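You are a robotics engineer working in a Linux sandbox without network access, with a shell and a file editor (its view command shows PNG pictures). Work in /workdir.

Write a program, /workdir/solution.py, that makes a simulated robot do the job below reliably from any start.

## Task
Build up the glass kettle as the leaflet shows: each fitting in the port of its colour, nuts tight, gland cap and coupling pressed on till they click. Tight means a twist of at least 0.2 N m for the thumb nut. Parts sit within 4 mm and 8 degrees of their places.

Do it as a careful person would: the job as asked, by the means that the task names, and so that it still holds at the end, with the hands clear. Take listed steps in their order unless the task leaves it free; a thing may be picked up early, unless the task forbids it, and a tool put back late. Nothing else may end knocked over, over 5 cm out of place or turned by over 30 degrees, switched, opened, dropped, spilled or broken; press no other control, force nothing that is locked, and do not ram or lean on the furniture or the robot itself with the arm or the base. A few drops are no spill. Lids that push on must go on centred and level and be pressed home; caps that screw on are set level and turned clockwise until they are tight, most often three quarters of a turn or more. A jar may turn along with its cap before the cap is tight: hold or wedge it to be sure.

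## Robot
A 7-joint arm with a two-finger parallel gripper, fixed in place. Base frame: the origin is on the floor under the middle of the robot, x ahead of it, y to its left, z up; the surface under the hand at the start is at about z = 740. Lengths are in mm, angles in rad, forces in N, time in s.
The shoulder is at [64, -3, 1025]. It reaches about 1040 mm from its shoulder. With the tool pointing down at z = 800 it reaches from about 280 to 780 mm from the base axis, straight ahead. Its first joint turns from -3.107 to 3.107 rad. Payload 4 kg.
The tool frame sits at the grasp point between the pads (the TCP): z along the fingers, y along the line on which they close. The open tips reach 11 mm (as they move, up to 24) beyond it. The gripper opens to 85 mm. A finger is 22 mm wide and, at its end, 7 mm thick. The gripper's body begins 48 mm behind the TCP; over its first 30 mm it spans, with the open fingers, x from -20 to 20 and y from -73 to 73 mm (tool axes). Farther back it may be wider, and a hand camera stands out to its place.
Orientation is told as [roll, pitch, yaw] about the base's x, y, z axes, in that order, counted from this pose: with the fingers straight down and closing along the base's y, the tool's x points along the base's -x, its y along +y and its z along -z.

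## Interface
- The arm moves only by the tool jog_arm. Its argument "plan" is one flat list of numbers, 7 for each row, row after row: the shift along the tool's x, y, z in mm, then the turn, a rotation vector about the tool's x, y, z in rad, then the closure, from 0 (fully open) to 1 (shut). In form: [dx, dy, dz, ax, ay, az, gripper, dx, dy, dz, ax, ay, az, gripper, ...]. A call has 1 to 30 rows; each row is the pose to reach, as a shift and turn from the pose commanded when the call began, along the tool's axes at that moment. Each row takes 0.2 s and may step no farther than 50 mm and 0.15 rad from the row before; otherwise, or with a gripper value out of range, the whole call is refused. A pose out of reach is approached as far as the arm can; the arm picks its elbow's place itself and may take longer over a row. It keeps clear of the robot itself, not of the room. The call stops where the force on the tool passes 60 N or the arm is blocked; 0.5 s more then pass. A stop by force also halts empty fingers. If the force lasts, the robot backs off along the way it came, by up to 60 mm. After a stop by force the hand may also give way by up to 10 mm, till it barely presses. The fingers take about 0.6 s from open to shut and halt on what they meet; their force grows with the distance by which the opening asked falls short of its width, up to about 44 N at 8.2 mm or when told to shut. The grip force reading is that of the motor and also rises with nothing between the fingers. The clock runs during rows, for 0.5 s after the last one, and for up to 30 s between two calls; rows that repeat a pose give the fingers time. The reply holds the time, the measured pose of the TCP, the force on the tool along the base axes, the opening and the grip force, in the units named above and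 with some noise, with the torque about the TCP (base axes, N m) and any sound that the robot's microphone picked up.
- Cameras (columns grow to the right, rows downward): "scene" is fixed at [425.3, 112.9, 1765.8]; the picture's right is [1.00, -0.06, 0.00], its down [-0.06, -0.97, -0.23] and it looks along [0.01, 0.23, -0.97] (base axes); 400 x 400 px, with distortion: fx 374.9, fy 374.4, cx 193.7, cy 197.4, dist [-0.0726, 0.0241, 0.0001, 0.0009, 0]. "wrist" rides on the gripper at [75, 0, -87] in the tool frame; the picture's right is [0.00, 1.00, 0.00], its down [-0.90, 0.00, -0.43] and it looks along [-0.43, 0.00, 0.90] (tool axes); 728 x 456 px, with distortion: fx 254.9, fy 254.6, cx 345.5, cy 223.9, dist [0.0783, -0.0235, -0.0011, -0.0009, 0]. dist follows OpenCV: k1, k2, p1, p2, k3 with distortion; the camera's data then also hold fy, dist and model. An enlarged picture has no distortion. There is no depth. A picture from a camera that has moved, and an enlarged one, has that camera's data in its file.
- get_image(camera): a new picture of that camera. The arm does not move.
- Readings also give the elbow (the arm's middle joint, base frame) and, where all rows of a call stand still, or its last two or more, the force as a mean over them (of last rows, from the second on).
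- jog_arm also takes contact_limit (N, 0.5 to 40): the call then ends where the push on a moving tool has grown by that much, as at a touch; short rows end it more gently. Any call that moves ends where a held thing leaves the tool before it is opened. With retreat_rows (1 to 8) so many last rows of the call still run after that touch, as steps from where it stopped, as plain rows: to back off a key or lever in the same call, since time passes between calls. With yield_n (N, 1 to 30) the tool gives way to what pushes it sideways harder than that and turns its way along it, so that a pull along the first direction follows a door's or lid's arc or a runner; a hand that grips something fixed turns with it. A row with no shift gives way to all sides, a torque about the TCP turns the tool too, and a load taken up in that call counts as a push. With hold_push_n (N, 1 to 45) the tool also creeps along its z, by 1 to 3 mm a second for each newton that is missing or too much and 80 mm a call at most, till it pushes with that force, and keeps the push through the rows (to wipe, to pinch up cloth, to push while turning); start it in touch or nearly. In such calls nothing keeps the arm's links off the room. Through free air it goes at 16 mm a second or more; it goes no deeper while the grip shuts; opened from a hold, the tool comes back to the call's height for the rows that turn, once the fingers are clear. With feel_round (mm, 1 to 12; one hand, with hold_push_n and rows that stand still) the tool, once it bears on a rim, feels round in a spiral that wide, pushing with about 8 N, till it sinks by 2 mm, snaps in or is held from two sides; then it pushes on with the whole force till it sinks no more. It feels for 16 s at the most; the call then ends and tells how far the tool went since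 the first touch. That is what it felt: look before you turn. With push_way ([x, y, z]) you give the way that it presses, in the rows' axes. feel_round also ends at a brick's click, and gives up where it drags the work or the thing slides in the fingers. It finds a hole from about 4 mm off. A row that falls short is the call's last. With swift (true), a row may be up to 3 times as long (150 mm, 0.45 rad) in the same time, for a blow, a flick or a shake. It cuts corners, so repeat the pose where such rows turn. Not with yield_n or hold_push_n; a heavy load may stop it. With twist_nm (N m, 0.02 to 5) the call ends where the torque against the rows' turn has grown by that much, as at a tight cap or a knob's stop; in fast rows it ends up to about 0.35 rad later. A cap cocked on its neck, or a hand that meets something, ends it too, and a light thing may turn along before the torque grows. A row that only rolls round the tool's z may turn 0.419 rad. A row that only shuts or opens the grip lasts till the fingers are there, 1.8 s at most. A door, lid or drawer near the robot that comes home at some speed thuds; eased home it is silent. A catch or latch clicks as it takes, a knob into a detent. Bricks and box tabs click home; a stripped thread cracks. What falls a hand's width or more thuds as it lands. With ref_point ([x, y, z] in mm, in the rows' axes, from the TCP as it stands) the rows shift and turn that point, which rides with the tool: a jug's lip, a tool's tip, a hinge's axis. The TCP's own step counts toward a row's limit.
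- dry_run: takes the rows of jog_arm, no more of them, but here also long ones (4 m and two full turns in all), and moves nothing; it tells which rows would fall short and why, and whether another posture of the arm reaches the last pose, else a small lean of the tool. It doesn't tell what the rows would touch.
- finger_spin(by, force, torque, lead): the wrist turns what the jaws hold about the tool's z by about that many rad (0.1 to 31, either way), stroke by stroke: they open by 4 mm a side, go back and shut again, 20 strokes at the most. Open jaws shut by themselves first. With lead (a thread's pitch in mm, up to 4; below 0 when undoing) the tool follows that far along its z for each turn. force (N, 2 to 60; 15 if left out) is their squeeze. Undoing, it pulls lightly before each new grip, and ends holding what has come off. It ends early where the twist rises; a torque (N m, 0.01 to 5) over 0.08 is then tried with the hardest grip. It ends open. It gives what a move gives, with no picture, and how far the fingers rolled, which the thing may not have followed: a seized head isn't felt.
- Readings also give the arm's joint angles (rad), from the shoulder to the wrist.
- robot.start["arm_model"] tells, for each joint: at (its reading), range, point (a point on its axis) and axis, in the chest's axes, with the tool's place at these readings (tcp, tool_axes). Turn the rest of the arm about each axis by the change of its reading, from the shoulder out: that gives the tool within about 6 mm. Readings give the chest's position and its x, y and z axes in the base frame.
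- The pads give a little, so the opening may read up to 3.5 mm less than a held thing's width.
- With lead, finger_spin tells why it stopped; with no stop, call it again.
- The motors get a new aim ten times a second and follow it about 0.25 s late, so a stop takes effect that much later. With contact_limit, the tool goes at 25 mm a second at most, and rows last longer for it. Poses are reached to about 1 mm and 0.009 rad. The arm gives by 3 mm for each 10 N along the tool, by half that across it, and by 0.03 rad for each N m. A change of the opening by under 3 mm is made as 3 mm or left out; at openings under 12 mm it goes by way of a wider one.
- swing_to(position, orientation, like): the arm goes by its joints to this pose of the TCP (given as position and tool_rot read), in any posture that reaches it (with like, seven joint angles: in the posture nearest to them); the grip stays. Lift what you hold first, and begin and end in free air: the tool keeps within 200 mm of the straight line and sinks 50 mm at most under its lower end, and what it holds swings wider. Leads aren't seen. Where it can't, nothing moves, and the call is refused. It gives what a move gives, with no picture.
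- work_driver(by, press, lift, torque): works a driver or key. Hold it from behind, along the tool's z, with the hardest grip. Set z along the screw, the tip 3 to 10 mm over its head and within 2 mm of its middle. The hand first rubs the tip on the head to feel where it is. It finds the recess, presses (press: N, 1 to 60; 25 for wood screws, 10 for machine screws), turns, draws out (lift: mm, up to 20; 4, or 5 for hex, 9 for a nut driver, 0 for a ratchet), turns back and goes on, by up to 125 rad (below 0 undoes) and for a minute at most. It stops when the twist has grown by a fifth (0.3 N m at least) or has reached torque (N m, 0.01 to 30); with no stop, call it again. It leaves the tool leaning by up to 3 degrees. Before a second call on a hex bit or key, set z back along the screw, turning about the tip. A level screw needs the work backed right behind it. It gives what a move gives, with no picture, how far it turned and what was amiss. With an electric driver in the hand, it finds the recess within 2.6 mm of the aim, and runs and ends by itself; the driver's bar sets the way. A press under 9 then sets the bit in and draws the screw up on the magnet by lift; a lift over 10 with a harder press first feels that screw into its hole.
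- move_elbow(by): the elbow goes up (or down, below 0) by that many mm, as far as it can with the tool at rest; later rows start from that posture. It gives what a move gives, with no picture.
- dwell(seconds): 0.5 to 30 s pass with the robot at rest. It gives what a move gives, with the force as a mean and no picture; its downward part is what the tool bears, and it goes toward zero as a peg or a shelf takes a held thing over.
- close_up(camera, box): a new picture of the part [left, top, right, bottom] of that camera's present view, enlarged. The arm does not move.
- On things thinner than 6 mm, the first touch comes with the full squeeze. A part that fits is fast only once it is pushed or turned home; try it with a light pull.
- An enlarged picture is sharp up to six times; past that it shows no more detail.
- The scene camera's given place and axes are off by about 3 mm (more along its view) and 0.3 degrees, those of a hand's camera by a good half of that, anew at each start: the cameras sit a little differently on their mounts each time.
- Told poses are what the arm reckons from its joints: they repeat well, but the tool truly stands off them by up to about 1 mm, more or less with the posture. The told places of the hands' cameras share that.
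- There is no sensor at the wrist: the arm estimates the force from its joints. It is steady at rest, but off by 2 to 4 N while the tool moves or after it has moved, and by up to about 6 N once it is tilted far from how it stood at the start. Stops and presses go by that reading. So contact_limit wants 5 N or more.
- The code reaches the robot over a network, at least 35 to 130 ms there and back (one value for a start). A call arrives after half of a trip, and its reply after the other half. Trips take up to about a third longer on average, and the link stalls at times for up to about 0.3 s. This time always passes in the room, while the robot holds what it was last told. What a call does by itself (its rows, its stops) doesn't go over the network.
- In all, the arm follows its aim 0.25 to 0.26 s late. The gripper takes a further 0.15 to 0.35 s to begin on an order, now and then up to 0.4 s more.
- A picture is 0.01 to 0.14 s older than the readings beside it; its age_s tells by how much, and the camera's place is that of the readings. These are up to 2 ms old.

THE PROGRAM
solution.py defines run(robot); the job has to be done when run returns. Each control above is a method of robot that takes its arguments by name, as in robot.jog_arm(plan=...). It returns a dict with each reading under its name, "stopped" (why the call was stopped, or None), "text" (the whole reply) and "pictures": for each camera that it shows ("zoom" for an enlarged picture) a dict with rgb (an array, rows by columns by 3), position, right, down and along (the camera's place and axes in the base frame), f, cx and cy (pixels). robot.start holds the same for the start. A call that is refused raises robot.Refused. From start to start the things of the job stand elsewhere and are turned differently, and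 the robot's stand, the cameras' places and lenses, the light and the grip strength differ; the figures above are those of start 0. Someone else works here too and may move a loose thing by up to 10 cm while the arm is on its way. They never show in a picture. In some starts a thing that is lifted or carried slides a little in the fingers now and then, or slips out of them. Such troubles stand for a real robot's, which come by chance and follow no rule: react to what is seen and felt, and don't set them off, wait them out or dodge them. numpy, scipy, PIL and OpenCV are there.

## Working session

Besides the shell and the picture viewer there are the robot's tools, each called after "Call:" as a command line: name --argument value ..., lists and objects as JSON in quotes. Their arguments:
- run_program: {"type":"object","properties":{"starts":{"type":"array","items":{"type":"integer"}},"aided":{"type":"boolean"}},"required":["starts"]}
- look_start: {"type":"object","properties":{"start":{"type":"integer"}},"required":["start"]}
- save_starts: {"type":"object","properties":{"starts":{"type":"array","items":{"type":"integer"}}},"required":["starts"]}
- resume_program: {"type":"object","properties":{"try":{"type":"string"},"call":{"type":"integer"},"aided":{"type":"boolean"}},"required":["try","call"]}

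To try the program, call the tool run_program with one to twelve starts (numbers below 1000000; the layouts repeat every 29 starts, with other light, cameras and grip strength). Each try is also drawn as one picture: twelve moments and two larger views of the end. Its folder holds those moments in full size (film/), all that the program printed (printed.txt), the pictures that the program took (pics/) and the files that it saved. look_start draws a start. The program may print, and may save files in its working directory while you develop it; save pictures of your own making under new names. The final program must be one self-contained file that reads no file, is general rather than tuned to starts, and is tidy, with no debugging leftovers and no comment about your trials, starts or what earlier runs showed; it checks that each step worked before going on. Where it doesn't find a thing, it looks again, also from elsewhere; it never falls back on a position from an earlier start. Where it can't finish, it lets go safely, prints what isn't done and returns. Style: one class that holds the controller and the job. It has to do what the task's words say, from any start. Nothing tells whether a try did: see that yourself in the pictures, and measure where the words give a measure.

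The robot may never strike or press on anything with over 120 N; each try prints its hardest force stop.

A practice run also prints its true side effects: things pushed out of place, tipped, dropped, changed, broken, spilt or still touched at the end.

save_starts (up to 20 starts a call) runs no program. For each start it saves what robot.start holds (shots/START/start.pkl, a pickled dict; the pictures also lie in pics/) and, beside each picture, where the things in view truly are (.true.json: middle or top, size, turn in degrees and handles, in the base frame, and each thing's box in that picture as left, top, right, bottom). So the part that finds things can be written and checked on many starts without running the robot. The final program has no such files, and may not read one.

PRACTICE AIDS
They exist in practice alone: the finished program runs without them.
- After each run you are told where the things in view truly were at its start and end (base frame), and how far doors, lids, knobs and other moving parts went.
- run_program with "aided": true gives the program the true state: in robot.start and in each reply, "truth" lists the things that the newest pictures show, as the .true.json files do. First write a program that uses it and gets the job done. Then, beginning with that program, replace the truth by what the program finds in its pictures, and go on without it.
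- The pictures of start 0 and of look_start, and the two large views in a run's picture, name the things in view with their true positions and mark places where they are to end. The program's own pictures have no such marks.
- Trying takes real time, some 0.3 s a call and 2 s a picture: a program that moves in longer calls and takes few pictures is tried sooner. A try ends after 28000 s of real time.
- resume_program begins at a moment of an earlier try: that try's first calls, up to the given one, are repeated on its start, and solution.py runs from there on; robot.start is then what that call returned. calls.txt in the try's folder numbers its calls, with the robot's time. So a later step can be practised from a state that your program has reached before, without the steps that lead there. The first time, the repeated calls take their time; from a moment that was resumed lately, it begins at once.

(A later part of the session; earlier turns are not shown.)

```bash
cd /workdir && cat dev/h_*.py
```

```text
    # ------------------------------------------------------------ planning a grip

    def seat_of(self, name):
        """The pose in which a part is fitted."""
        host, place = JOB[name][:2]
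        return placed(self.fitted[host], place), self.fitted["kettle"][1]

    def hindrance(self, tool, width, points):
        """The drawback of coming down to a pose with the open hand, for want of room, and the opening to have."""
        shut = hand_boxes(width)
        if height_of(tool, shut) > 1.5 and height_of(tool, shut[8:]) > 8:
            local = (points - tool[0]) @ tool[1]
            for opening, drawback in ((width + 22, 0.0), (width + 14, 0.1), (width + 8, 0.4)):
                boxes = hand_boxes(opening)
                gap, body = gap_between(boxes, local), gap_between(boxes[8:], local)
                if body < 4:
                    break
                if gap > (0.5 if drawback > 0.1 else 2.5):
                    if any(gap_between(boxes, local - height * tool[1][2]) < 0.5 for height in (20, 45)):
                        continue
                    return drawback + 0.3 / gap + 3 / body, opening
        return np.inf, OPEN

    def plan(self, name, goals, way, ignoring=None):
        """The best grip that takes a loose part to one of the goals from so far above it, or None."""
        shape, pose, points = shape_of(name), self.loose[name], self.obstacles(name, ignoring)
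        start = np.arctan2(pose[1][2, 1], pose[1][2, 0]) if abs(pose[1][2, 2]) < 0.95 else 0.0
        rolls = [(roll, rolled(pose, roll)) for roll in start + np.arange(24) * np.pi / 12]
        choices = []
        for grip in grips_of(shape):
            if compose(goals[0], grip["tool"])[1][2, 2] < 0.05:
                boxes, tools = hand_boxes(grip["width"]), [(roll, compose(at, grip["tool"])) for roll, at in rolls]
                choices += [(grip, roll, tool) for roll, tool in tools if tool[1][2, 2] < -0.3 and height_of(tool, boxes) > 1.5]
        if not choices:
            return None
        costs = self.awkwardness([tool for _, _, tool in choices], 60)
        costs += [grip["drawback"] + abs(tool[1][2, 1]) + 0.3 * (1 + tool[1][2, 2]) for grip, _, tool in choices]
        costs += self.random.uniform(0, 0.2 * self.setbacks, len(costs))
        best, endings = {"cost": np.inf}, {}
        for k in np.argsort(costs):
            grip, roll, tool = choices[k]
            if costs[k] + 0.25 >= best["cost"]:
                break
            key = (id(grip), roll * (name == "plate"))
            if key in endings and costs[k] + endings[key][0] >= best["cost"]:
                continue
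            hindrance, opening = self.hindrance(tool, grip["width"], points)
            if costs[k] + hindrance >= best["cost"]:
                continue
            if key not in endings:
                endings[key] = self.ending(grip, [rolled(goal, key[1]) for goal in goals], way, points)
            cost = costs[k] + hindrance + endings[key][0]
            if cost < best["cost"]:
                best = {"cost": cost, "on": compose(rolled((np.zeros(3), np.eye(3)), roll), grip["tool"]),
                        "width": grip["width"], "opening": opening, **endings[key][1]}
        return best if "on" in best else None

    def awkwardness(self, tools, height):
        """How awkward each tool pose and the one so far above it are for the arm."""
        return self.postures(tools + [above(tool, height) for tool in tools])[1].reshape(2, -1).mean(0)

    def ending(self, grip, goals, way, points):
        """The drawback and the details of the best way to bring a part in this grip to one of the goals."""
        tools = [compose(goal, grip["tool"]) for goal in goals]
        costs = self.awkwardness(tools, way + 70) + self.random.uniform(0, 0.2 * self.setbacks, len(tools))
        best = (np.inf, {})
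        for short in (0, 4, 8, 12) if way > 20 and grip["lean"] else (0,):
            for k in np.argsort(costs):
                if costs[k] + 0.04 * short + 0.1 >= best[0]:
                    break
                hindrance, opening = self.hindrance(above(tools[k], short), grip["width"], points)
                if costs[k] + 0.04 * short + hindrance < best[0]:
                    best = (costs[k] + 0.04 * short + hindrance,
                            {"goal": goals[k], "end": tools[k], "short": short, "release": opening})
        return best

    def plan_fitting(self, name, ignoring=None):
        seats = [rolled(self.seat_of(name), angle) for angle in np.arange(1 if name == "plate" else 24) * np.pi / 12]
        return self.plan(name, seats, JOB[name][2], ignoring)

    def plan_laying(self, name):
        """A plan that lays a loose part on a free spot within easy reach, or None."""
        shape, points = shape_of(name), np.vstack([self.obstacles(name), self.loose[name][0]])
        spots = self.bare_spots[np.linalg.norm(self.bare_spots - self.fitted["kettle"][0], axis=1) < 330]
        room = cKDTree(points[:, :2]).query(spots[:, :2])[0]
        merit = np.minimum(room, 110) - 0.4 * np.maximum(np.abs(np.linalg.norm((spots - self.base)[:, :2], axis=1) - 500) - 80, 0)
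        for lying in (True,) if shape in SLIM else (False, True):
            for spot in spots[np.argsort(-merit)[:20:5]]:
                goals = [resting_pose(shape, spot, direction, lying) for direction in np.arange(16) * np.pi / 8]
                goals = [goal for goal in goals if gap_between(box_of(shape), placed(inverse(goal), points)) > 12]
                plan = goals and self.plan(name, goals, 0)
                if plan:
                    return plan

    def lying_on(self, name):
        """The loose parts that lie on this one or stand within it."""
        own = placed(self.loose[name], surface_of(shape_of(name)))
        if name == "ring":
            own = np.vstack([own, (own + self.loose[name][0]) / 2, self.loose[name][0]])
        tree, others = cKDTree(own[:, :2]), []
        for other, pose in self.loose.items():
            points = placed(pose, surface_of(shape_of(other)))
            distance, nearest = tree.query(points[:, :2])
            close = distance < 3
            if other != name and close.sum() > 3 and np.mean(points[close, 2] - own[nearest[close], 2]) > 3:
                others.append(other)
        return others

    # ------------------------------------------------------------ taking and laying down

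    def take(self, name, plan):
        """Measures a loose part closely and picks it up."""
        expected = self.loose[name]
        self.opening = plan["opening"]
        outline = placed(expected, surface_of(shape_of(name)))
        self.measure_loose(name, self.two_views(above(compose(expected, plan["on"]), 65), outline, 20))
        pose = self.loose[name]
        tool = compose(pose, plan["on"])
        lift = max(1.6 - height_of(tool, hand_boxes(plan["width"])), 0)
        tool = above(tool, lift)
        hindrance, opening = self.hindrance(tool, plan["width"] - 2, self.obstacles(name))
        if lift > 2 or not np.isfinite(hindrance):
            raise LookupError(f"the {name} needs another grip")
        self.opening = opening + 2
        self.move(above(tool, 40))
        self.lower(above(tool, 8), tool)
        if self.tool[0][2] > tool[0][2] + 3:
            self.miss(name)
            raise LookupError(f"the fingers can't get round the {name}")
        self.set_opening(plan["width"] - 9)
        if not -4 < self.width - plan["width"] < 2.5:
            self.miss(name)
            raise LookupError(f"the fingers missed the {name}")
        origin, axes = compose(inverse(self.tool), self.loose.pop(name))
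        planned = inverse(plan["on"])
        axes = frame(axes[:, 2] * [1, 0, 1], axes[:, 0])
        self.held = {"name": name, "pose": (np.array([origin[0], planned[0][1], origin[2]]), axes), "width": self.width,
                     "from": pose, "opening": opening + 2}
        self.rise(40, step=10)

    def lower(self, *tools):
        """Takes the hand down through these poses until it bears on something."""
        for tool in tools:
            while self.tool[0][2] > tool[0][2] + 1:
                before = self.tool[0][2]
                if not self.move(tool, step=5 if before > tool[0][2] + 14 else 2.5, contact_limit=7.0)["stopped"]:
                    break
                if before - self.tool[0][2] < 2:
                    return

    def tool_for(self, goal, near, keyed=False):
        """The tool's pose that puts the held part at a goal; unless that is keyed, turned about like the one near."""
        axes = goal[1] if keyed else frame(goal[1][:, 2], (near[1] @ self.held["pose"][1])[:, 0])
        return compose((goal[0], axes), inverse(self.held["pose"]))

    def let_go(self, opening):
        """Opens the fingers and draws them back."""
        self.held = None
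        self.set_opening(opening)
        self.move((placed(self.tool, -35 * UP), self.tool[1]), step=10)

    def lay_down(self, goal, near, opening):
        """Lays the held part down at a pose on the bench."""
        tool = self.tool_for(goal, near)
        self.travel(above(tool, 45))
        self.lower(above(tool, 8), above(tool, -2))
        self.loose[self.held["name"]] = compose(self.tool, self.held["pose"])
        self.let_go(opening)

    def lay_aside(self, name):
        """Moves a loose part to a free spot; returns whether there was a way to."""
        plan = self.plan_laying(name)
        if plan:
            self.take(name, plan)
            self.lay_down(plan["goal"], plan["end"], plan["release"])
        return bool(plan)

    def make_way_for(self, name):
        """Helps a part that no grip takes to its seat: moves it, or a neighbour, or looks at it anew."""
        if self.lay_aside(name):
            return
        middle = middle_of(shape_of(name), self.loose[name])
        distances = {other: np.linalg.norm(middle_of(shape_of(other), pose) - middle) for other, pose in self.loose.items()}
        for other in sorted(distances, key=distances.get)[1:4]:
            if self.plan_fitting(name, ignoring=other) and self.lay_aside(other):
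                return
        self.scenery = self.scenery[np.linalg.norm(self.scenery - middle, axis=1) > 15 * self.setbacks]
        self.miss(name)
        raise LookupError(f"there is no way to take the {name}")

    # ------------------------------------------------------------ fitting

    def line_up(self, name, plan):
        """Brings the held part over its seat and measures both.

        Returns the seat, and how far aside of it the way in begins.
        """
        shape, (host, place, way, _) = shape_of(name), JOB[name]
        seat, views = self.seat_of(name), []
        if self.step_aside(above(plan["end"], way + 28)):
            views.append(self.picture(seat[0] + way * UP, 100 if host == "kettle" and shape != "nut" else 60))
            self.measure_held()
        self.travel(above(self.tool_for(seat, plan["end"], shape == "plate"), way + 28))
        if not views:
            self.measure_held()
        views.append(self.picture(seat[0] + way * UP, 100 if host == "kettle" and shape != "nut" else 60))
        if shape == "nut":
            seat, support = self.measure("stud", seat, views, 1.5, 0.05, within="kettle")
        elif shape == "coupling":
            seat, support = self.measure_shaft(views, 2.0)
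        else:
            pose, support = self.measure(host, self.fitted[host], views, 2.0, 0.5)
            seat = (placed(pose, place), pose[1] if shape == "plate" else seat[1])
        if support < 0.2:
            raise LookupError(f"the {host} isn't where it was")
        if shape == "gland":
            self.measure_shaft(views, 4.0)
        entry = placed(self.fitted["stirrer"], 180 * UP) if shape in ("plate", "gland") else seat[0]
        return standing(seat), (entry - seat[0]) * [1, 1, 0]

    def insert(self, name, plan):
        """Lowers the held part into its seat, feeling for the way in if it catches; returns whether it got there."""
        way, rest = JOB[name][2:]
        seat, aside = self.line_up(name, plan)
        tool, end = self.tool_for(seat, plan["end"], name == "plate"), rest + plan["short"]
        entry = (tool[0] + aside, tool[1])
        path = [above(entry, way + 3), above(entry, way - 6), above(tool, max(way - 16, end)), above(tool, end + 6),
                above(tool, end if plan["short"] else end - 5)]
        self.move(above(entry, way + 12))
        for feeling in (False, True, True):
            if feeling:
                self.jog(np.zeros((1, 6)), hold_push_n=16.0, feel_round=4.0, push_way=(-self.tool[1][2]).tolist())
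            if self.tool[0][2] > tool[0][2] + end + 3:
                self.lower(*path)
            if self.tool[0][2] < tool[0][2] + end + 3:
                return True
        self.rise(way + 20 - self.tool[0][2] + tool[0][2], step=8)
        return False

    def press(self, name, forces):
        """Presses on a fitted part with the finger tips, harder and harder until it snaps; returns whether it did."""
        top = placed(self.fitted[name], length_of(name) * UP)
        self.opening = 13.0 if name in ("gland", "cap") else 0.0
        points, yaw = self.obstacles(name, "stirrer"), azimuth(top - self.base) + np.pi
        tools = [(top + finger_reach(self.opening) * UP, tool_down(yaw + angle)) for angle in np.linspace(-1.6, 1.6, 13)]
        costs = self.awkwardness(tools, 50) + [3 / max(self.room_at(above(tool, -5), points), 0.1) for tool in tools]
        tool = tools[np.argmin(costs + 0.05 * np.abs(np.arange(13) - 6))]
        self.travel(above(tool, 40))
        self.lower(above(tool, 26), above(tool, 5), above(tool, -8))
        for force in forces:
            if force > 45:
                reply = self.jog([(0, 0, 0.3 * (force - 45), 0, 0, 0)] * 3, contact_limit=20.0)
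            else:
                reply = self.jog(np.zeros((5, 6)), hold_push_n=force)
            if reply.get("heard"):
                break
        self.rise(55, step=10)
        return bool(reply.get("heard"))

    def check(self, name, height=0.0):
        """Measures a part that should stand so high over its seat; returns by how much more it stands, or None."""
        shape, seat = shape_of(name), self.seat_of(name)
        expected = above(seat, height)
        outline = placed(expected, surface_of(shape))
        views = self.look_down_on(outline[outline[:, 2] > self.fitted["kettle"][0][2] + 95], 20)
        if shape == "stirrer":
            self.fitted[name] = seat
            top, support = self.measure_shaft(views, 11.0, 0.5)
            return top[0][2] - seat[0][2] - SHAFT_FOOT if support > 0.35 else None
        tilt = 0.03 if shape in ("ring", "plate", "funnel", "condenser") else 0.0005
        pose, support = self.measure(name, expected, views, 2.0, 6.0, tilt)
        if support < 0.35 or np.linalg.norm((pose[0] - seat[0])[:2]) > 3.5 or tilt_of(pose) > 0.06:
            return None
        self.fitted[name] = pose
        if shape == "plate":
            self.fitted["stirrer"] = self.seat_of("stirrer")
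            self.measure_shaft(views, 5.0)
        return pose[0][2] - expected[0][2]

    def fit_part(self, name):
        """Makes one attempt to get a part into its seat, or clears the way for one; returns whether the part sits."""
        if name not in self.loose:
            self.look_for(name)
        if any(self.lay_aside(other) for other in self.lying_on(name)):
            return False
        plan = self.plan_fitting(name)
        if not plan:
            self.make_way_for(name)
            return False
        self.take(name, plan)
        if not (self.insert(name, plan) or self.insert(name, plan)):
            raise LookupError(f"the {name} doesn't go in")
        self.fitted[name] = compose(self.tool, self.held["pose"])
        self.let_go(plan["release"])
        if name in SNAPPING and self.press(name, (15.0, 25.0, 35.0, 45.0, 53.0)):
            self.fitted[name] = self.seat_of(name)
            self.check(name)
            return True
        height = JOB[name][3] * (name in NUTS)
        proud = self.check(name, height)
        if proud is not None and proud > 2.5 and name not in ("ring", "stirrer", "plate") + NUTS:
            self.press(name, (15.0, 25.0, 35.0, 45.0, 53.0) if name in SNAPPING else (12.0, 20.0))
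            proud = self.check(name)
        if proud is None or abs(proud) > 3:
            raise LookupError(f"the {name} doesn't sit in its place")
        return True

    def screw(self, name, most, twist):
        """Turns a nut clockwise by at most an angle; returns whether it resisted a fresh stroke with this twist (N m)."""
        foot, lowest = self.fitted[name][0], self.seat_of(name)[0][2]
        self.opening = 36.0
        tool = (foot + 29.5 * UP, tool_down(azimuth(foot - self.base) + np.pi))
        self.travel(above(tool, 30))
        self.lower(tool)
        tight = False
        while most > 0.3 and not tight:
            self.roll(self.joints[6] - 2.0)
            self.move((foot + 29.5 * UP, frame(-UP, self.tool[1][:, 0])))
            self.set_opening(15)
            if abs(self.width - 25.5) > 3:
                raise RuntimeError(f"the {name} isn't on its stud")
            angle, before = min(max(most, 2.0), 4.0), self.tool[1]
            lead = min(THREAD_PITCH / (2 * np.pi), max(foot[2] - lowest, 0) / angle)
            if self.roll(angle, lead * angle, twist_nm=twist)["stopped"]:
                angle = wrap(turn_of(before.T @ self.tool[1])[2] - 2) + 2
                tight = angle < 1.5
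            foot, most = foot - lead * angle * UP, most - angle
            self.set_opening(36)
        self.fitted[name] = (foot, self.fitted[name][1])
        self.rise(35, step=15)
        return tight

    def tighten_nuts(self):
        """Runs all nuts down onto the plate, then tightens them in turn, twice round."""
        for name in NUTS:
            left = self.fitted[name][0][2] - self.seat_of(name)[0][2]
            self.screw(name, (left - 0.6) / THREAD_PITCH * 2 * np.pi, 0.5)
        for most in (16.0, 4.0):
            for name in NUTS:
                if not (self.screw(name, most, 0.3) or self.screw(name, 12.0, 0.22)):
                    raise RuntimeError(f"the {name} doesn't come tight")
        for name in NUTS:
            proud = self.check(name)
            if proud is None or proud > 2.5:
                raise RuntimeError(f"the {name} isn't down on the plate")

    # ------------------------------------------------------------ the job

    def recover(self):
        """After a setback: puts back what the hand holds, and draws it clear."""
        if self.held:
            self.lay_down(self.held["from"], compose(self.held["from"], inverse(self.held["pose"])), self.held["opening"])
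        else:
            self.set_opening(max(self.width + 8, 40))
            self.rise(40, contact_limit=15.0)

    def complete(self, name):
        """Fits a part, trying again after setbacks."""
        self.setbacks, troubled = 0, False
        for _ in range(10):
            try:
                if troubled:
                    self.recover()
                troubled = False
                if self.fit_part(name):
                    return
            except LookupError as setback:
                print(f"Trying again: {setback}.")
                self.setbacks, troubled = self.setbacks + 1, True
                if name in self.fitted:
                    self.loose[name] = self.fitted.pop(name)
        raise RuntimeError(f"the {name} can't be fitted")

    def build(self):
        try:
            self.find_kettle()
            self.survey()
            for name in JOB:
                self.complete(name)
                if name == NUTS[-1]:
                    self.tighten_nuts()
            print("The kettle is built up.")
        except (RuntimeError, LookupError, self.robot.Refused) as trouble:
            print(f"Stopped: {trouble}. Not fitted: {', '.join(name for name in JOB if name not in self.fitted)}.")
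            with contextlib.suppress(LookupError, self.robot.Refused):
                self.recover()
        self.rise(60, contact_limit=15.0)
```

```bash
cd /workdir && cat dev/devhooks.py dev/x5.py build.py ed.py L S dev/show.py dev/dbg.py; ls dev runs; df -h . | tail -1; nproc; free -g
```

```text
import pickle, time
_LOG = open("log.txt", "w")
np.set_printoptions(suppress=True, linewidth=250, precision=2)
_T0 = time.time()
def log(*a):
    _LOG.write(" ".join(map(str, a)) + "\n"); _LOG.flush()
class _Spy:
    def __init__(s, r):
        s.r, s.start, s.Refused, s.n, s.clock = r, r.start, r.Refused, 0, 0
    def __getattr__(s, name):
        def call(**kw):
            s.n += 1
            try:
                r = getattr(s.r, name)(**kw)
            except s.r.Refused as e:
                log("  #%d" % s.n, name, "REFUSED", e); raise
            s.clock = r.get("clock", s.clock)
            if name == "close_up":
                log("  #%d pic" % s.n, kw["box"]); return r
            if name == "get_image": return r
            extra = {k: v for k, v in r.items() if k not in ("clock", "position", "tool_rot", "contact_force", "ft_torque", "width", "grasp_force", "joint angles", "elbow", "chest position", "chest axes", "text", "stopped", "pictures", "truth", "joints allow a turn about the tool's z of", "mean force") and not k.startswith("stopped in")}
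            opts = {k: v for k, v in kw.items() if k not in ("plan", "position", "orientation", "like")}
            log("  #%d t%.0f r%.0f" % (s.n, s.clock, time.time() - _T0), name[:5], len(kw.get("plan", [])) // 7, opts or "", "p", r.get("position"), r.get("tool_rot"), "f", r.get("contact_force"), "tz", r.get("ft_torque")[2], "w", r.get("width"), r.get("grasp_force"), "q3 %.1f" % r["joint angles"][2], (r["stopped"] or "").replace("the force on the tool changed by as much as was asked; the commanded pose now lies on the row's line, as far along as the tool got", "TOUCH"), extra or "")
            return r
        return call
def keep(name, view):
    v = {k: view[k] for k in ("gains", "f", "width", "centre", "eye", "axes", "tool") if k in view}
    v["jpg"] = cv2.imencode(".jpg", np.clip(view["rgb"], 0, 255).astype(np.uint8), [cv2.IMWRITE_JPEG_QUALITY, 97, cv2.IMWRITE_JPEG_SAMPLING_FACTOR, cv2.IMWRITE_JPEG_SAMPLING_FACTOR_444])[1]
    pickle.dump(v, open(name + ".pkl", "wb"))
import base64, zlib
def rv(R): return np.degrees(turn_of(R))
def dpose(a, b): return "d %s tilt %.1f" % (b[0] - a[0], np.degrees(angle_between(a[1][:, 2], b[1][:, 2])))
def save(k, tag):
    d = {a: b for a, b in k.__dict__.items() if a not in ("robot", "_last")}; d["lens"] = dict(d["lens"], rgb=np.zeros(d["lens"]["rgb"].shape, np.uint8))
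    d["scenery"] = np.float32(d["scenery"]); pickle.dump((k.robot.n, d), open("state_%03d_%s.pkl" % (k.robot.n, tag.replace(" ", "")), "wb"))
    log("== state", k.robot.n, tag)
def begin(robot):
    robot = _Spy(robot)
    if _STATE is None: return KettleBuilder(robot)
    k = KettleBuilder.__new__(KettleBuilder); robot.n, d = pickle.loads(zlib.decompress(base64.b64decode(_STATE)))
    k.__dict__.update(d); k.robot = robot
    if "position" in robot.start: k.note(robot.start)
    return k
_print = print
def print(*a):
    import sys, traceback
    log("!!", *a); _print(*a)
    if sys.exc_info()[0] not in (None, LookupError, RuntimeError): log(traceback.format_exc())
def _wrap(name, after):
    f = getattr(KettleBuilder, name, None)
    if f is None: return
    def g(self, *a, **kw):
        t = time.process_time(); held = self.held and dict(self.held); r = f(self, *a, **kw); after(self, r, held, time.process_time() - t, *a, **kw); return r
    setattr(KettleBuilder, name, g)
def _pic(k, v, held, t, *a, **kw):
    keep("v%03d" % k.robot.n, v); v["n"] = k.robot.n; k._last = v
def _fits(shape, pose, views):
    pickle.dump((shape, pose, [v.get("n") for v in views]), open("fit%03d_%s.pkl" % (views[-1].get("n", 0), shape), "wb"))
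def _like(shape, pose, views):
    return likeness(shape, pose[0][None], pose[1][None, :, 2], views)[0]
def _meas(k, r, held, t, name, pose, views, *a, **kw):
    K = k.fitted["kettle"]
    log("MEASURE", views[-1].get("n"), name, dpose(pose, r[0]), "rel", placed(inverse(K), r[0][0]), "tiltabs %.1f" % np.degrees(tilt_of(r[0])), "support %.2f" % r[1], "like %.2f" % _like(shape_of(name), r[0], views)); _fits(shape_of(name), r[0], views)
def _held(k, r, held, t, *a, **kw):
    pose = compose(k.tool, k.held["pose"]); sh = shape_of(held["name"]); g = placed(inverse(held["pose"]), UP * 16)
    sup = fit(sh, pose, [k._last], [1e-3] * 3 + [1e-5] * 3, 0, 0.4, 0.4)[1]
    log("HELD", k._last["n"], held["name"], placed(k.held["pose"], g) - UP * 16, rv(k.held["pose"][1] @ held["pose"][1].T), "support %.2f cpu %.1f" % (sup, t)); _fits(sh, pose, [k._last])
def _plan(k, r, held, t, name, *a, **kw):
    log("PLAN", name, r and "cost %.2f on %s lean %.0f pickz %.2f open %.0f rel %.0f short %d" % (r["cost"], r["on"][0], np.degrees(np.arccos(-r["on"][1][2, 2])), (k.loose[name][1] @ r["on"][1])[2, 2], r["opening"], r["release"], r["short"]), "cpu %.1f" % t)
def _ident(k, r, held, t, *a, **kw):
    log("IDENT cpu %.0f" % t, {n: (middle_of(shape_of(n), p).round().astype(int).tolist(), int(np.degrees(tilt_of(p)))) for n, p in k.loose.items()})
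def _ins(k, r, held, t, name, plan):
    log("INSERT", name, r, compose(k.tool, k.held["pose"])[0] - k.seat_of(name)[0])
_wrap("picture", _pic); _wrap("measure", _meas); _wrap("measure_held", _held); _wrap("plan", _plan); _wrap("identify", _ident); _wrap("insert", _ins)
def _judge(k, r, held, t, name, pose, views):
    log("JUDGE", name, [v["n"] for v in views], middle_of(shape_of(name), r[1]).round(), "tilt %.0f" % np.degrees(tilt_of(r[1])), "merit %.2f" % r[0])
    with open("judged.pkl", "ab") as f: pickle.dump((name, pose, [v["n"] for v in views], r), f)
_wrap("judge", _judge)
_wrap("candidates", lambda k, r, h, t, *a: log("CANDS cpu %.0f" % t, len(r)))
_wrap("check", lambda k, r, h, t, name, *a: log("CHECK", name, r and round(r, 2)))
_wrap("screw", lambda k, r, h, t, name, *a: log("SCREW", name, a, r))
_wrap("press", lambda k, r, h, t, name, *a: log("PRESS", name, r))
_wrap("lying_on", lambda k, r, h, t, name: r and log("LYING ON", name, r))
_wrap("complete", lambda k, r, h, t, name: save(k, name))
_wrap("tighten_nuts", lambda k, r, h, t: save(k, "tight"))
_wrap("survey", lambda k, r, h, t: (log("SURVEY cpu %.0f" % t, len(k.scenery), len(k.bare_spots)), save(k, "survey")))
_wrap("find_kettle", lambda k, r, h, t: log("KETTLE", k.fitted["kettle"][0], rv(k.fitted["kettle"][1]), k.mount * [1, 1, 1, 1e3, 1e3, 1e3]))

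def run(robot):
    k = begin(robot)
    if _STATE is not None:
        k.find_kettle = k.survey = lambda: k.__dict__.pop("survey" if "find_kettle" not in k.__dict__ else "find_kettle")
        done, complete, tighten = set(k.fitted), k.complete, k.tighten_nuts
        KettleBuilder.complete = lambda s, name: None if name in done else complete(name)
        if "gland" in done or k.fitted.get("nut 3", (UP * 1e4,))[0][2] < k.seat_of("nut 3")[0][2] + 2: KettleBuilder.tighten_nuts = lambda s: None
    try:
        k.build()
    except Exception:
        import traceback; log(traceback.format_exc()); raise
    import resource; log("END clock", k.robot.clock, "cpu", time.process_time(), "mem", resource.getrusage(resource.RUSAGE_SELF).ru_maxrss // 1000)
import glob,sys,base64,zlib
# usage: build.py [exp.py [state.pkl]]  -> solution.py ; without argument the final program
parts=[open(f).read() for f in sorted(glob.glob('/workdir/dev/[a-h]_*.py'))]
if len(sys.argv)>1:
    state=base64.b64encode(zlib.compress(open(sys.argv[2],'rb').read())) if len(sys.argv)>2 else None
    parts+=['\n\n_STATE=%r\n'%state,open('/workdir/dev/devhooks.py').read(),open('/workdir/dev/xlib.py').read(),open(sys.argv[1]).read()]
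else: parts+=[open('/workdir/dev/z_run.py').read()]
open('/workdir/solution.py','w').write(''.join(parts))
def sub(p,a,b,c=1):
    p=p if '/' in p or p.endswith('.py') else __import__('glob').glob('/workdir/dev/%s_*.py'%p)[0]
    s=open(p).read(); assert s.count(a)>=1,(p,a); assert c==0 or s.count(a)==c,(p,a,s.count(a)); open(p,'w').write(s.replace(a,b))
def span(p,a,b,new):
    p=p if '/' in p or p.endswith('.py') else __import__('glob').glob('/workdir/dev/%s_*.py'%p)[0]
    s=open(p).read(); assert s.count(a)==1,(p,a,s.count(a)); i=s.index(a); j=s.index(b,i+1) if b else len(s); open(p,'w').write(s[:i]+new+s[j:])
#!/bin/bash
# L RUN [grep-args]: condensed log
grep -v " pic " runs/$1*/log.txt | sed -E 's/np\.(float64|int64)\(([^)]*)\)/\2/g; s/array//g; s/ r[0-9]+ / /; s/jog_a/j/; s/, /,/g' | cut -c1-${W:-210}
#!/bin/bash
# S RUN [from-regex [to-regex]]: events only
W=${W:-170} ./L $1 | sed -n "/${2:-SURVEY}/,/${3:-ENDX}/p" | grep -E "PLAN|MEAS|HELD|INSERT|CHECK|SCREW|PRESS|!!|Trace|END|SURVEY|KETTLE|state|JUDGE|LYING|stopped in.*(force|block|left|short)|heard" | sed -E 's/ +/ /g'
exec(open('/workdir/dev/dbg.py').read())
# show.py RUN NNN (plain view) | NNN_ (fit overlay on last view) | NNN+ (overlay on all its views); optional shape after _ or +
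import re
run=glob.glob(f'/workdir/runs/{sys.argv[1]}')[0]; ims=[]
for a in sys.argv[2:]:
    n,k,sh=re.match(r'(\d+)([_+]?)(.*)',a).groups(); n=int(n)
    if not k: v=lv(f'{run}/v{n:03d}.pkl'); im=u8(v); cv2.putText(im,a,(4,18),0,.6,(255,255,0),1); ims.append(im); continue
    for f in sorted(glob.glob(f'{run}/fit{n:03d}_{sh}*.pkl')):
        shape,pose,ns=load(f)
        for m in ns[-1:] if k=='_' else ns:
            im=draw(lv(f'{run}/v{m:03d}.pkl'),[(shape,pose)]); cv2.putText(im,f'{m} {shape}',(4,18),0,.6,(255,255,0),1); ims.append(im)
zm(ims,cols=2 if len(ims)<5 else 3,scale=.9 if len(ims)<5 else .62)
import sys,glob,pickle,time
sys.path.insert(0,'/workdir')
exec(''.join(open(f).read() for f in sorted(glob.glob('/workdir/dev/[a-e]_*.py'))))
from zm import zm
from truth import truth,bench
def draw(view,items,pts=True):
    im=u8(view).copy()
    for shape,pose in items:
        e=edges_of(shape,pose,view)
        if len(e['points'])==0: continue
        px=edge_pixels(e,pose,view)[0]; off,m,sc=nearest_edges(e,pose,view,0.7)
        for u,ok in zip(px,(m>0.3)&(np.abs(off)<0.45+.7*sc)):
            cv2.circle(im,tuple((u*16).astype(int)),12,(0,255,255) if ok else (255,0,255),-1,cv2.LINE_AA,4)
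    return im
def load(f): return pickle.load(open(f,'rb'))
np.set_printoptions(suppress=True,linewidth=200,precision=3)
def lv(f):
    v=load(f); v['rgb']=cv2.imdecode(v.pop('jpg'),1); v.setdefault('gains',np.ones(3,np.float32)); v['name']=f.split('/')[-1][:-4]; return v
def lvs(pat): return [lv(f) for f in sorted(glob.glob('/workdir/'+pat))]
def u8(v): return np.clip(v['rgb']*v['gains'],0,255).astype(np.uint8)
NAMES={'paddle stirrer':'stirrer','seal ring':'ring','head plate':'plate','stirrer gland':'gland','thermometer pocket':'pocket','stem thermometer':'thermometer','dropping funnel':'funnel','funnel stopper':'stopper','coil condenser':'condenser','vacuum nozzle':'nozzle','gland cap':'cap','stirrer coupling':'coupling','thumb nut':'nut','glass kettle':'kettle'}
def crop(v,shape,pose,im=None,size=360,pad=12):
    im=draw(v,[(shape,pose)]) if im is None else im
    F=SHAPES[shape]; r=(np.hypot(F[:,0],F[:,1])+F[:,[2,4]].max(1)).max()
    px,d=project(v,placed(pose,[[0,0,0],[0,0,length_of(shape)]])); h=np.abs(px[0]-px[1]).max()/2+(r+pad)*v['f']/d.min(); c=px.mean(0)
    k=size/2/h; return cv2.warpAffine(im,np.array([[k,0,size/2-k*c[0]],[0,k,size/2-k*c[1]]]),(size,size),flags=cv2.INTER_CUBIC)
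def survey_data(s,run='010'):
    K=load(f'/workdir/runs/{run}_start{s}/kettle.pkl'); vs=lvs(f'runs/{run}_start{s}/v*_survey.pkl'); ks=lvs(f'runs/{run}_start{s}/v*_kettle.pkl')
    o,yaw,R,z=bench(s); mount=np.zeros(6)
    for v in ks: remount(v,mount)
    pose,sup=fit('kettle',(np.r_[o,740],turn(UP*np.radians(yaw))),ks[:3],[5,5,.02,.003,.003,.03],reach=5,mount=mount)
    for v in vs+ks: remount(v,mount)
    return pose,vs,ks
dev:
a_geom.py
b_models.py
base0.py
bundle.py
c_vision.py
d_find.py
dbg.py
devhooks.py
e_scenery.py
f_arm.py
g_look.py
h_job.py
meas.py
mounts.pkl
show.py
t1.py
t10.py
t11.py
t12.py
t2.py
t3.py
t4.py
t5.py
t6.py
t7.py
t8.py
t9.py
x1.py
x2.py
x3.py
x4.py
x5.py
x6.py
xlib.py
z_run.py

runs:
003_start0
004_start0
005_start0
006_start0
007_start0
007_start1
007_start2
008_start0
009_start0
010_start0
010_start13
010_start17
010_start19
010_start2
010_start21
010_start22
010_start27
010_start3
010_start4
010_start8
010_start9
011_start0
012_start0
013_start0
014_start0
015_start0
016_start0
017_start0
018_start0
019_start0
020_start0
021_start0
022_start13
022_start2
022_start8
023_start13
023_start2
023_start8
024_start29
024_start30
024_start31
024_start33
024_start37
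024_start42
/dev/vda        252G  3.6G   78G   5% /
2
               total        used        free      shared  buff/cache   available
Mem:               3           0           3           0           0           3
Swap:              0           0           0
```

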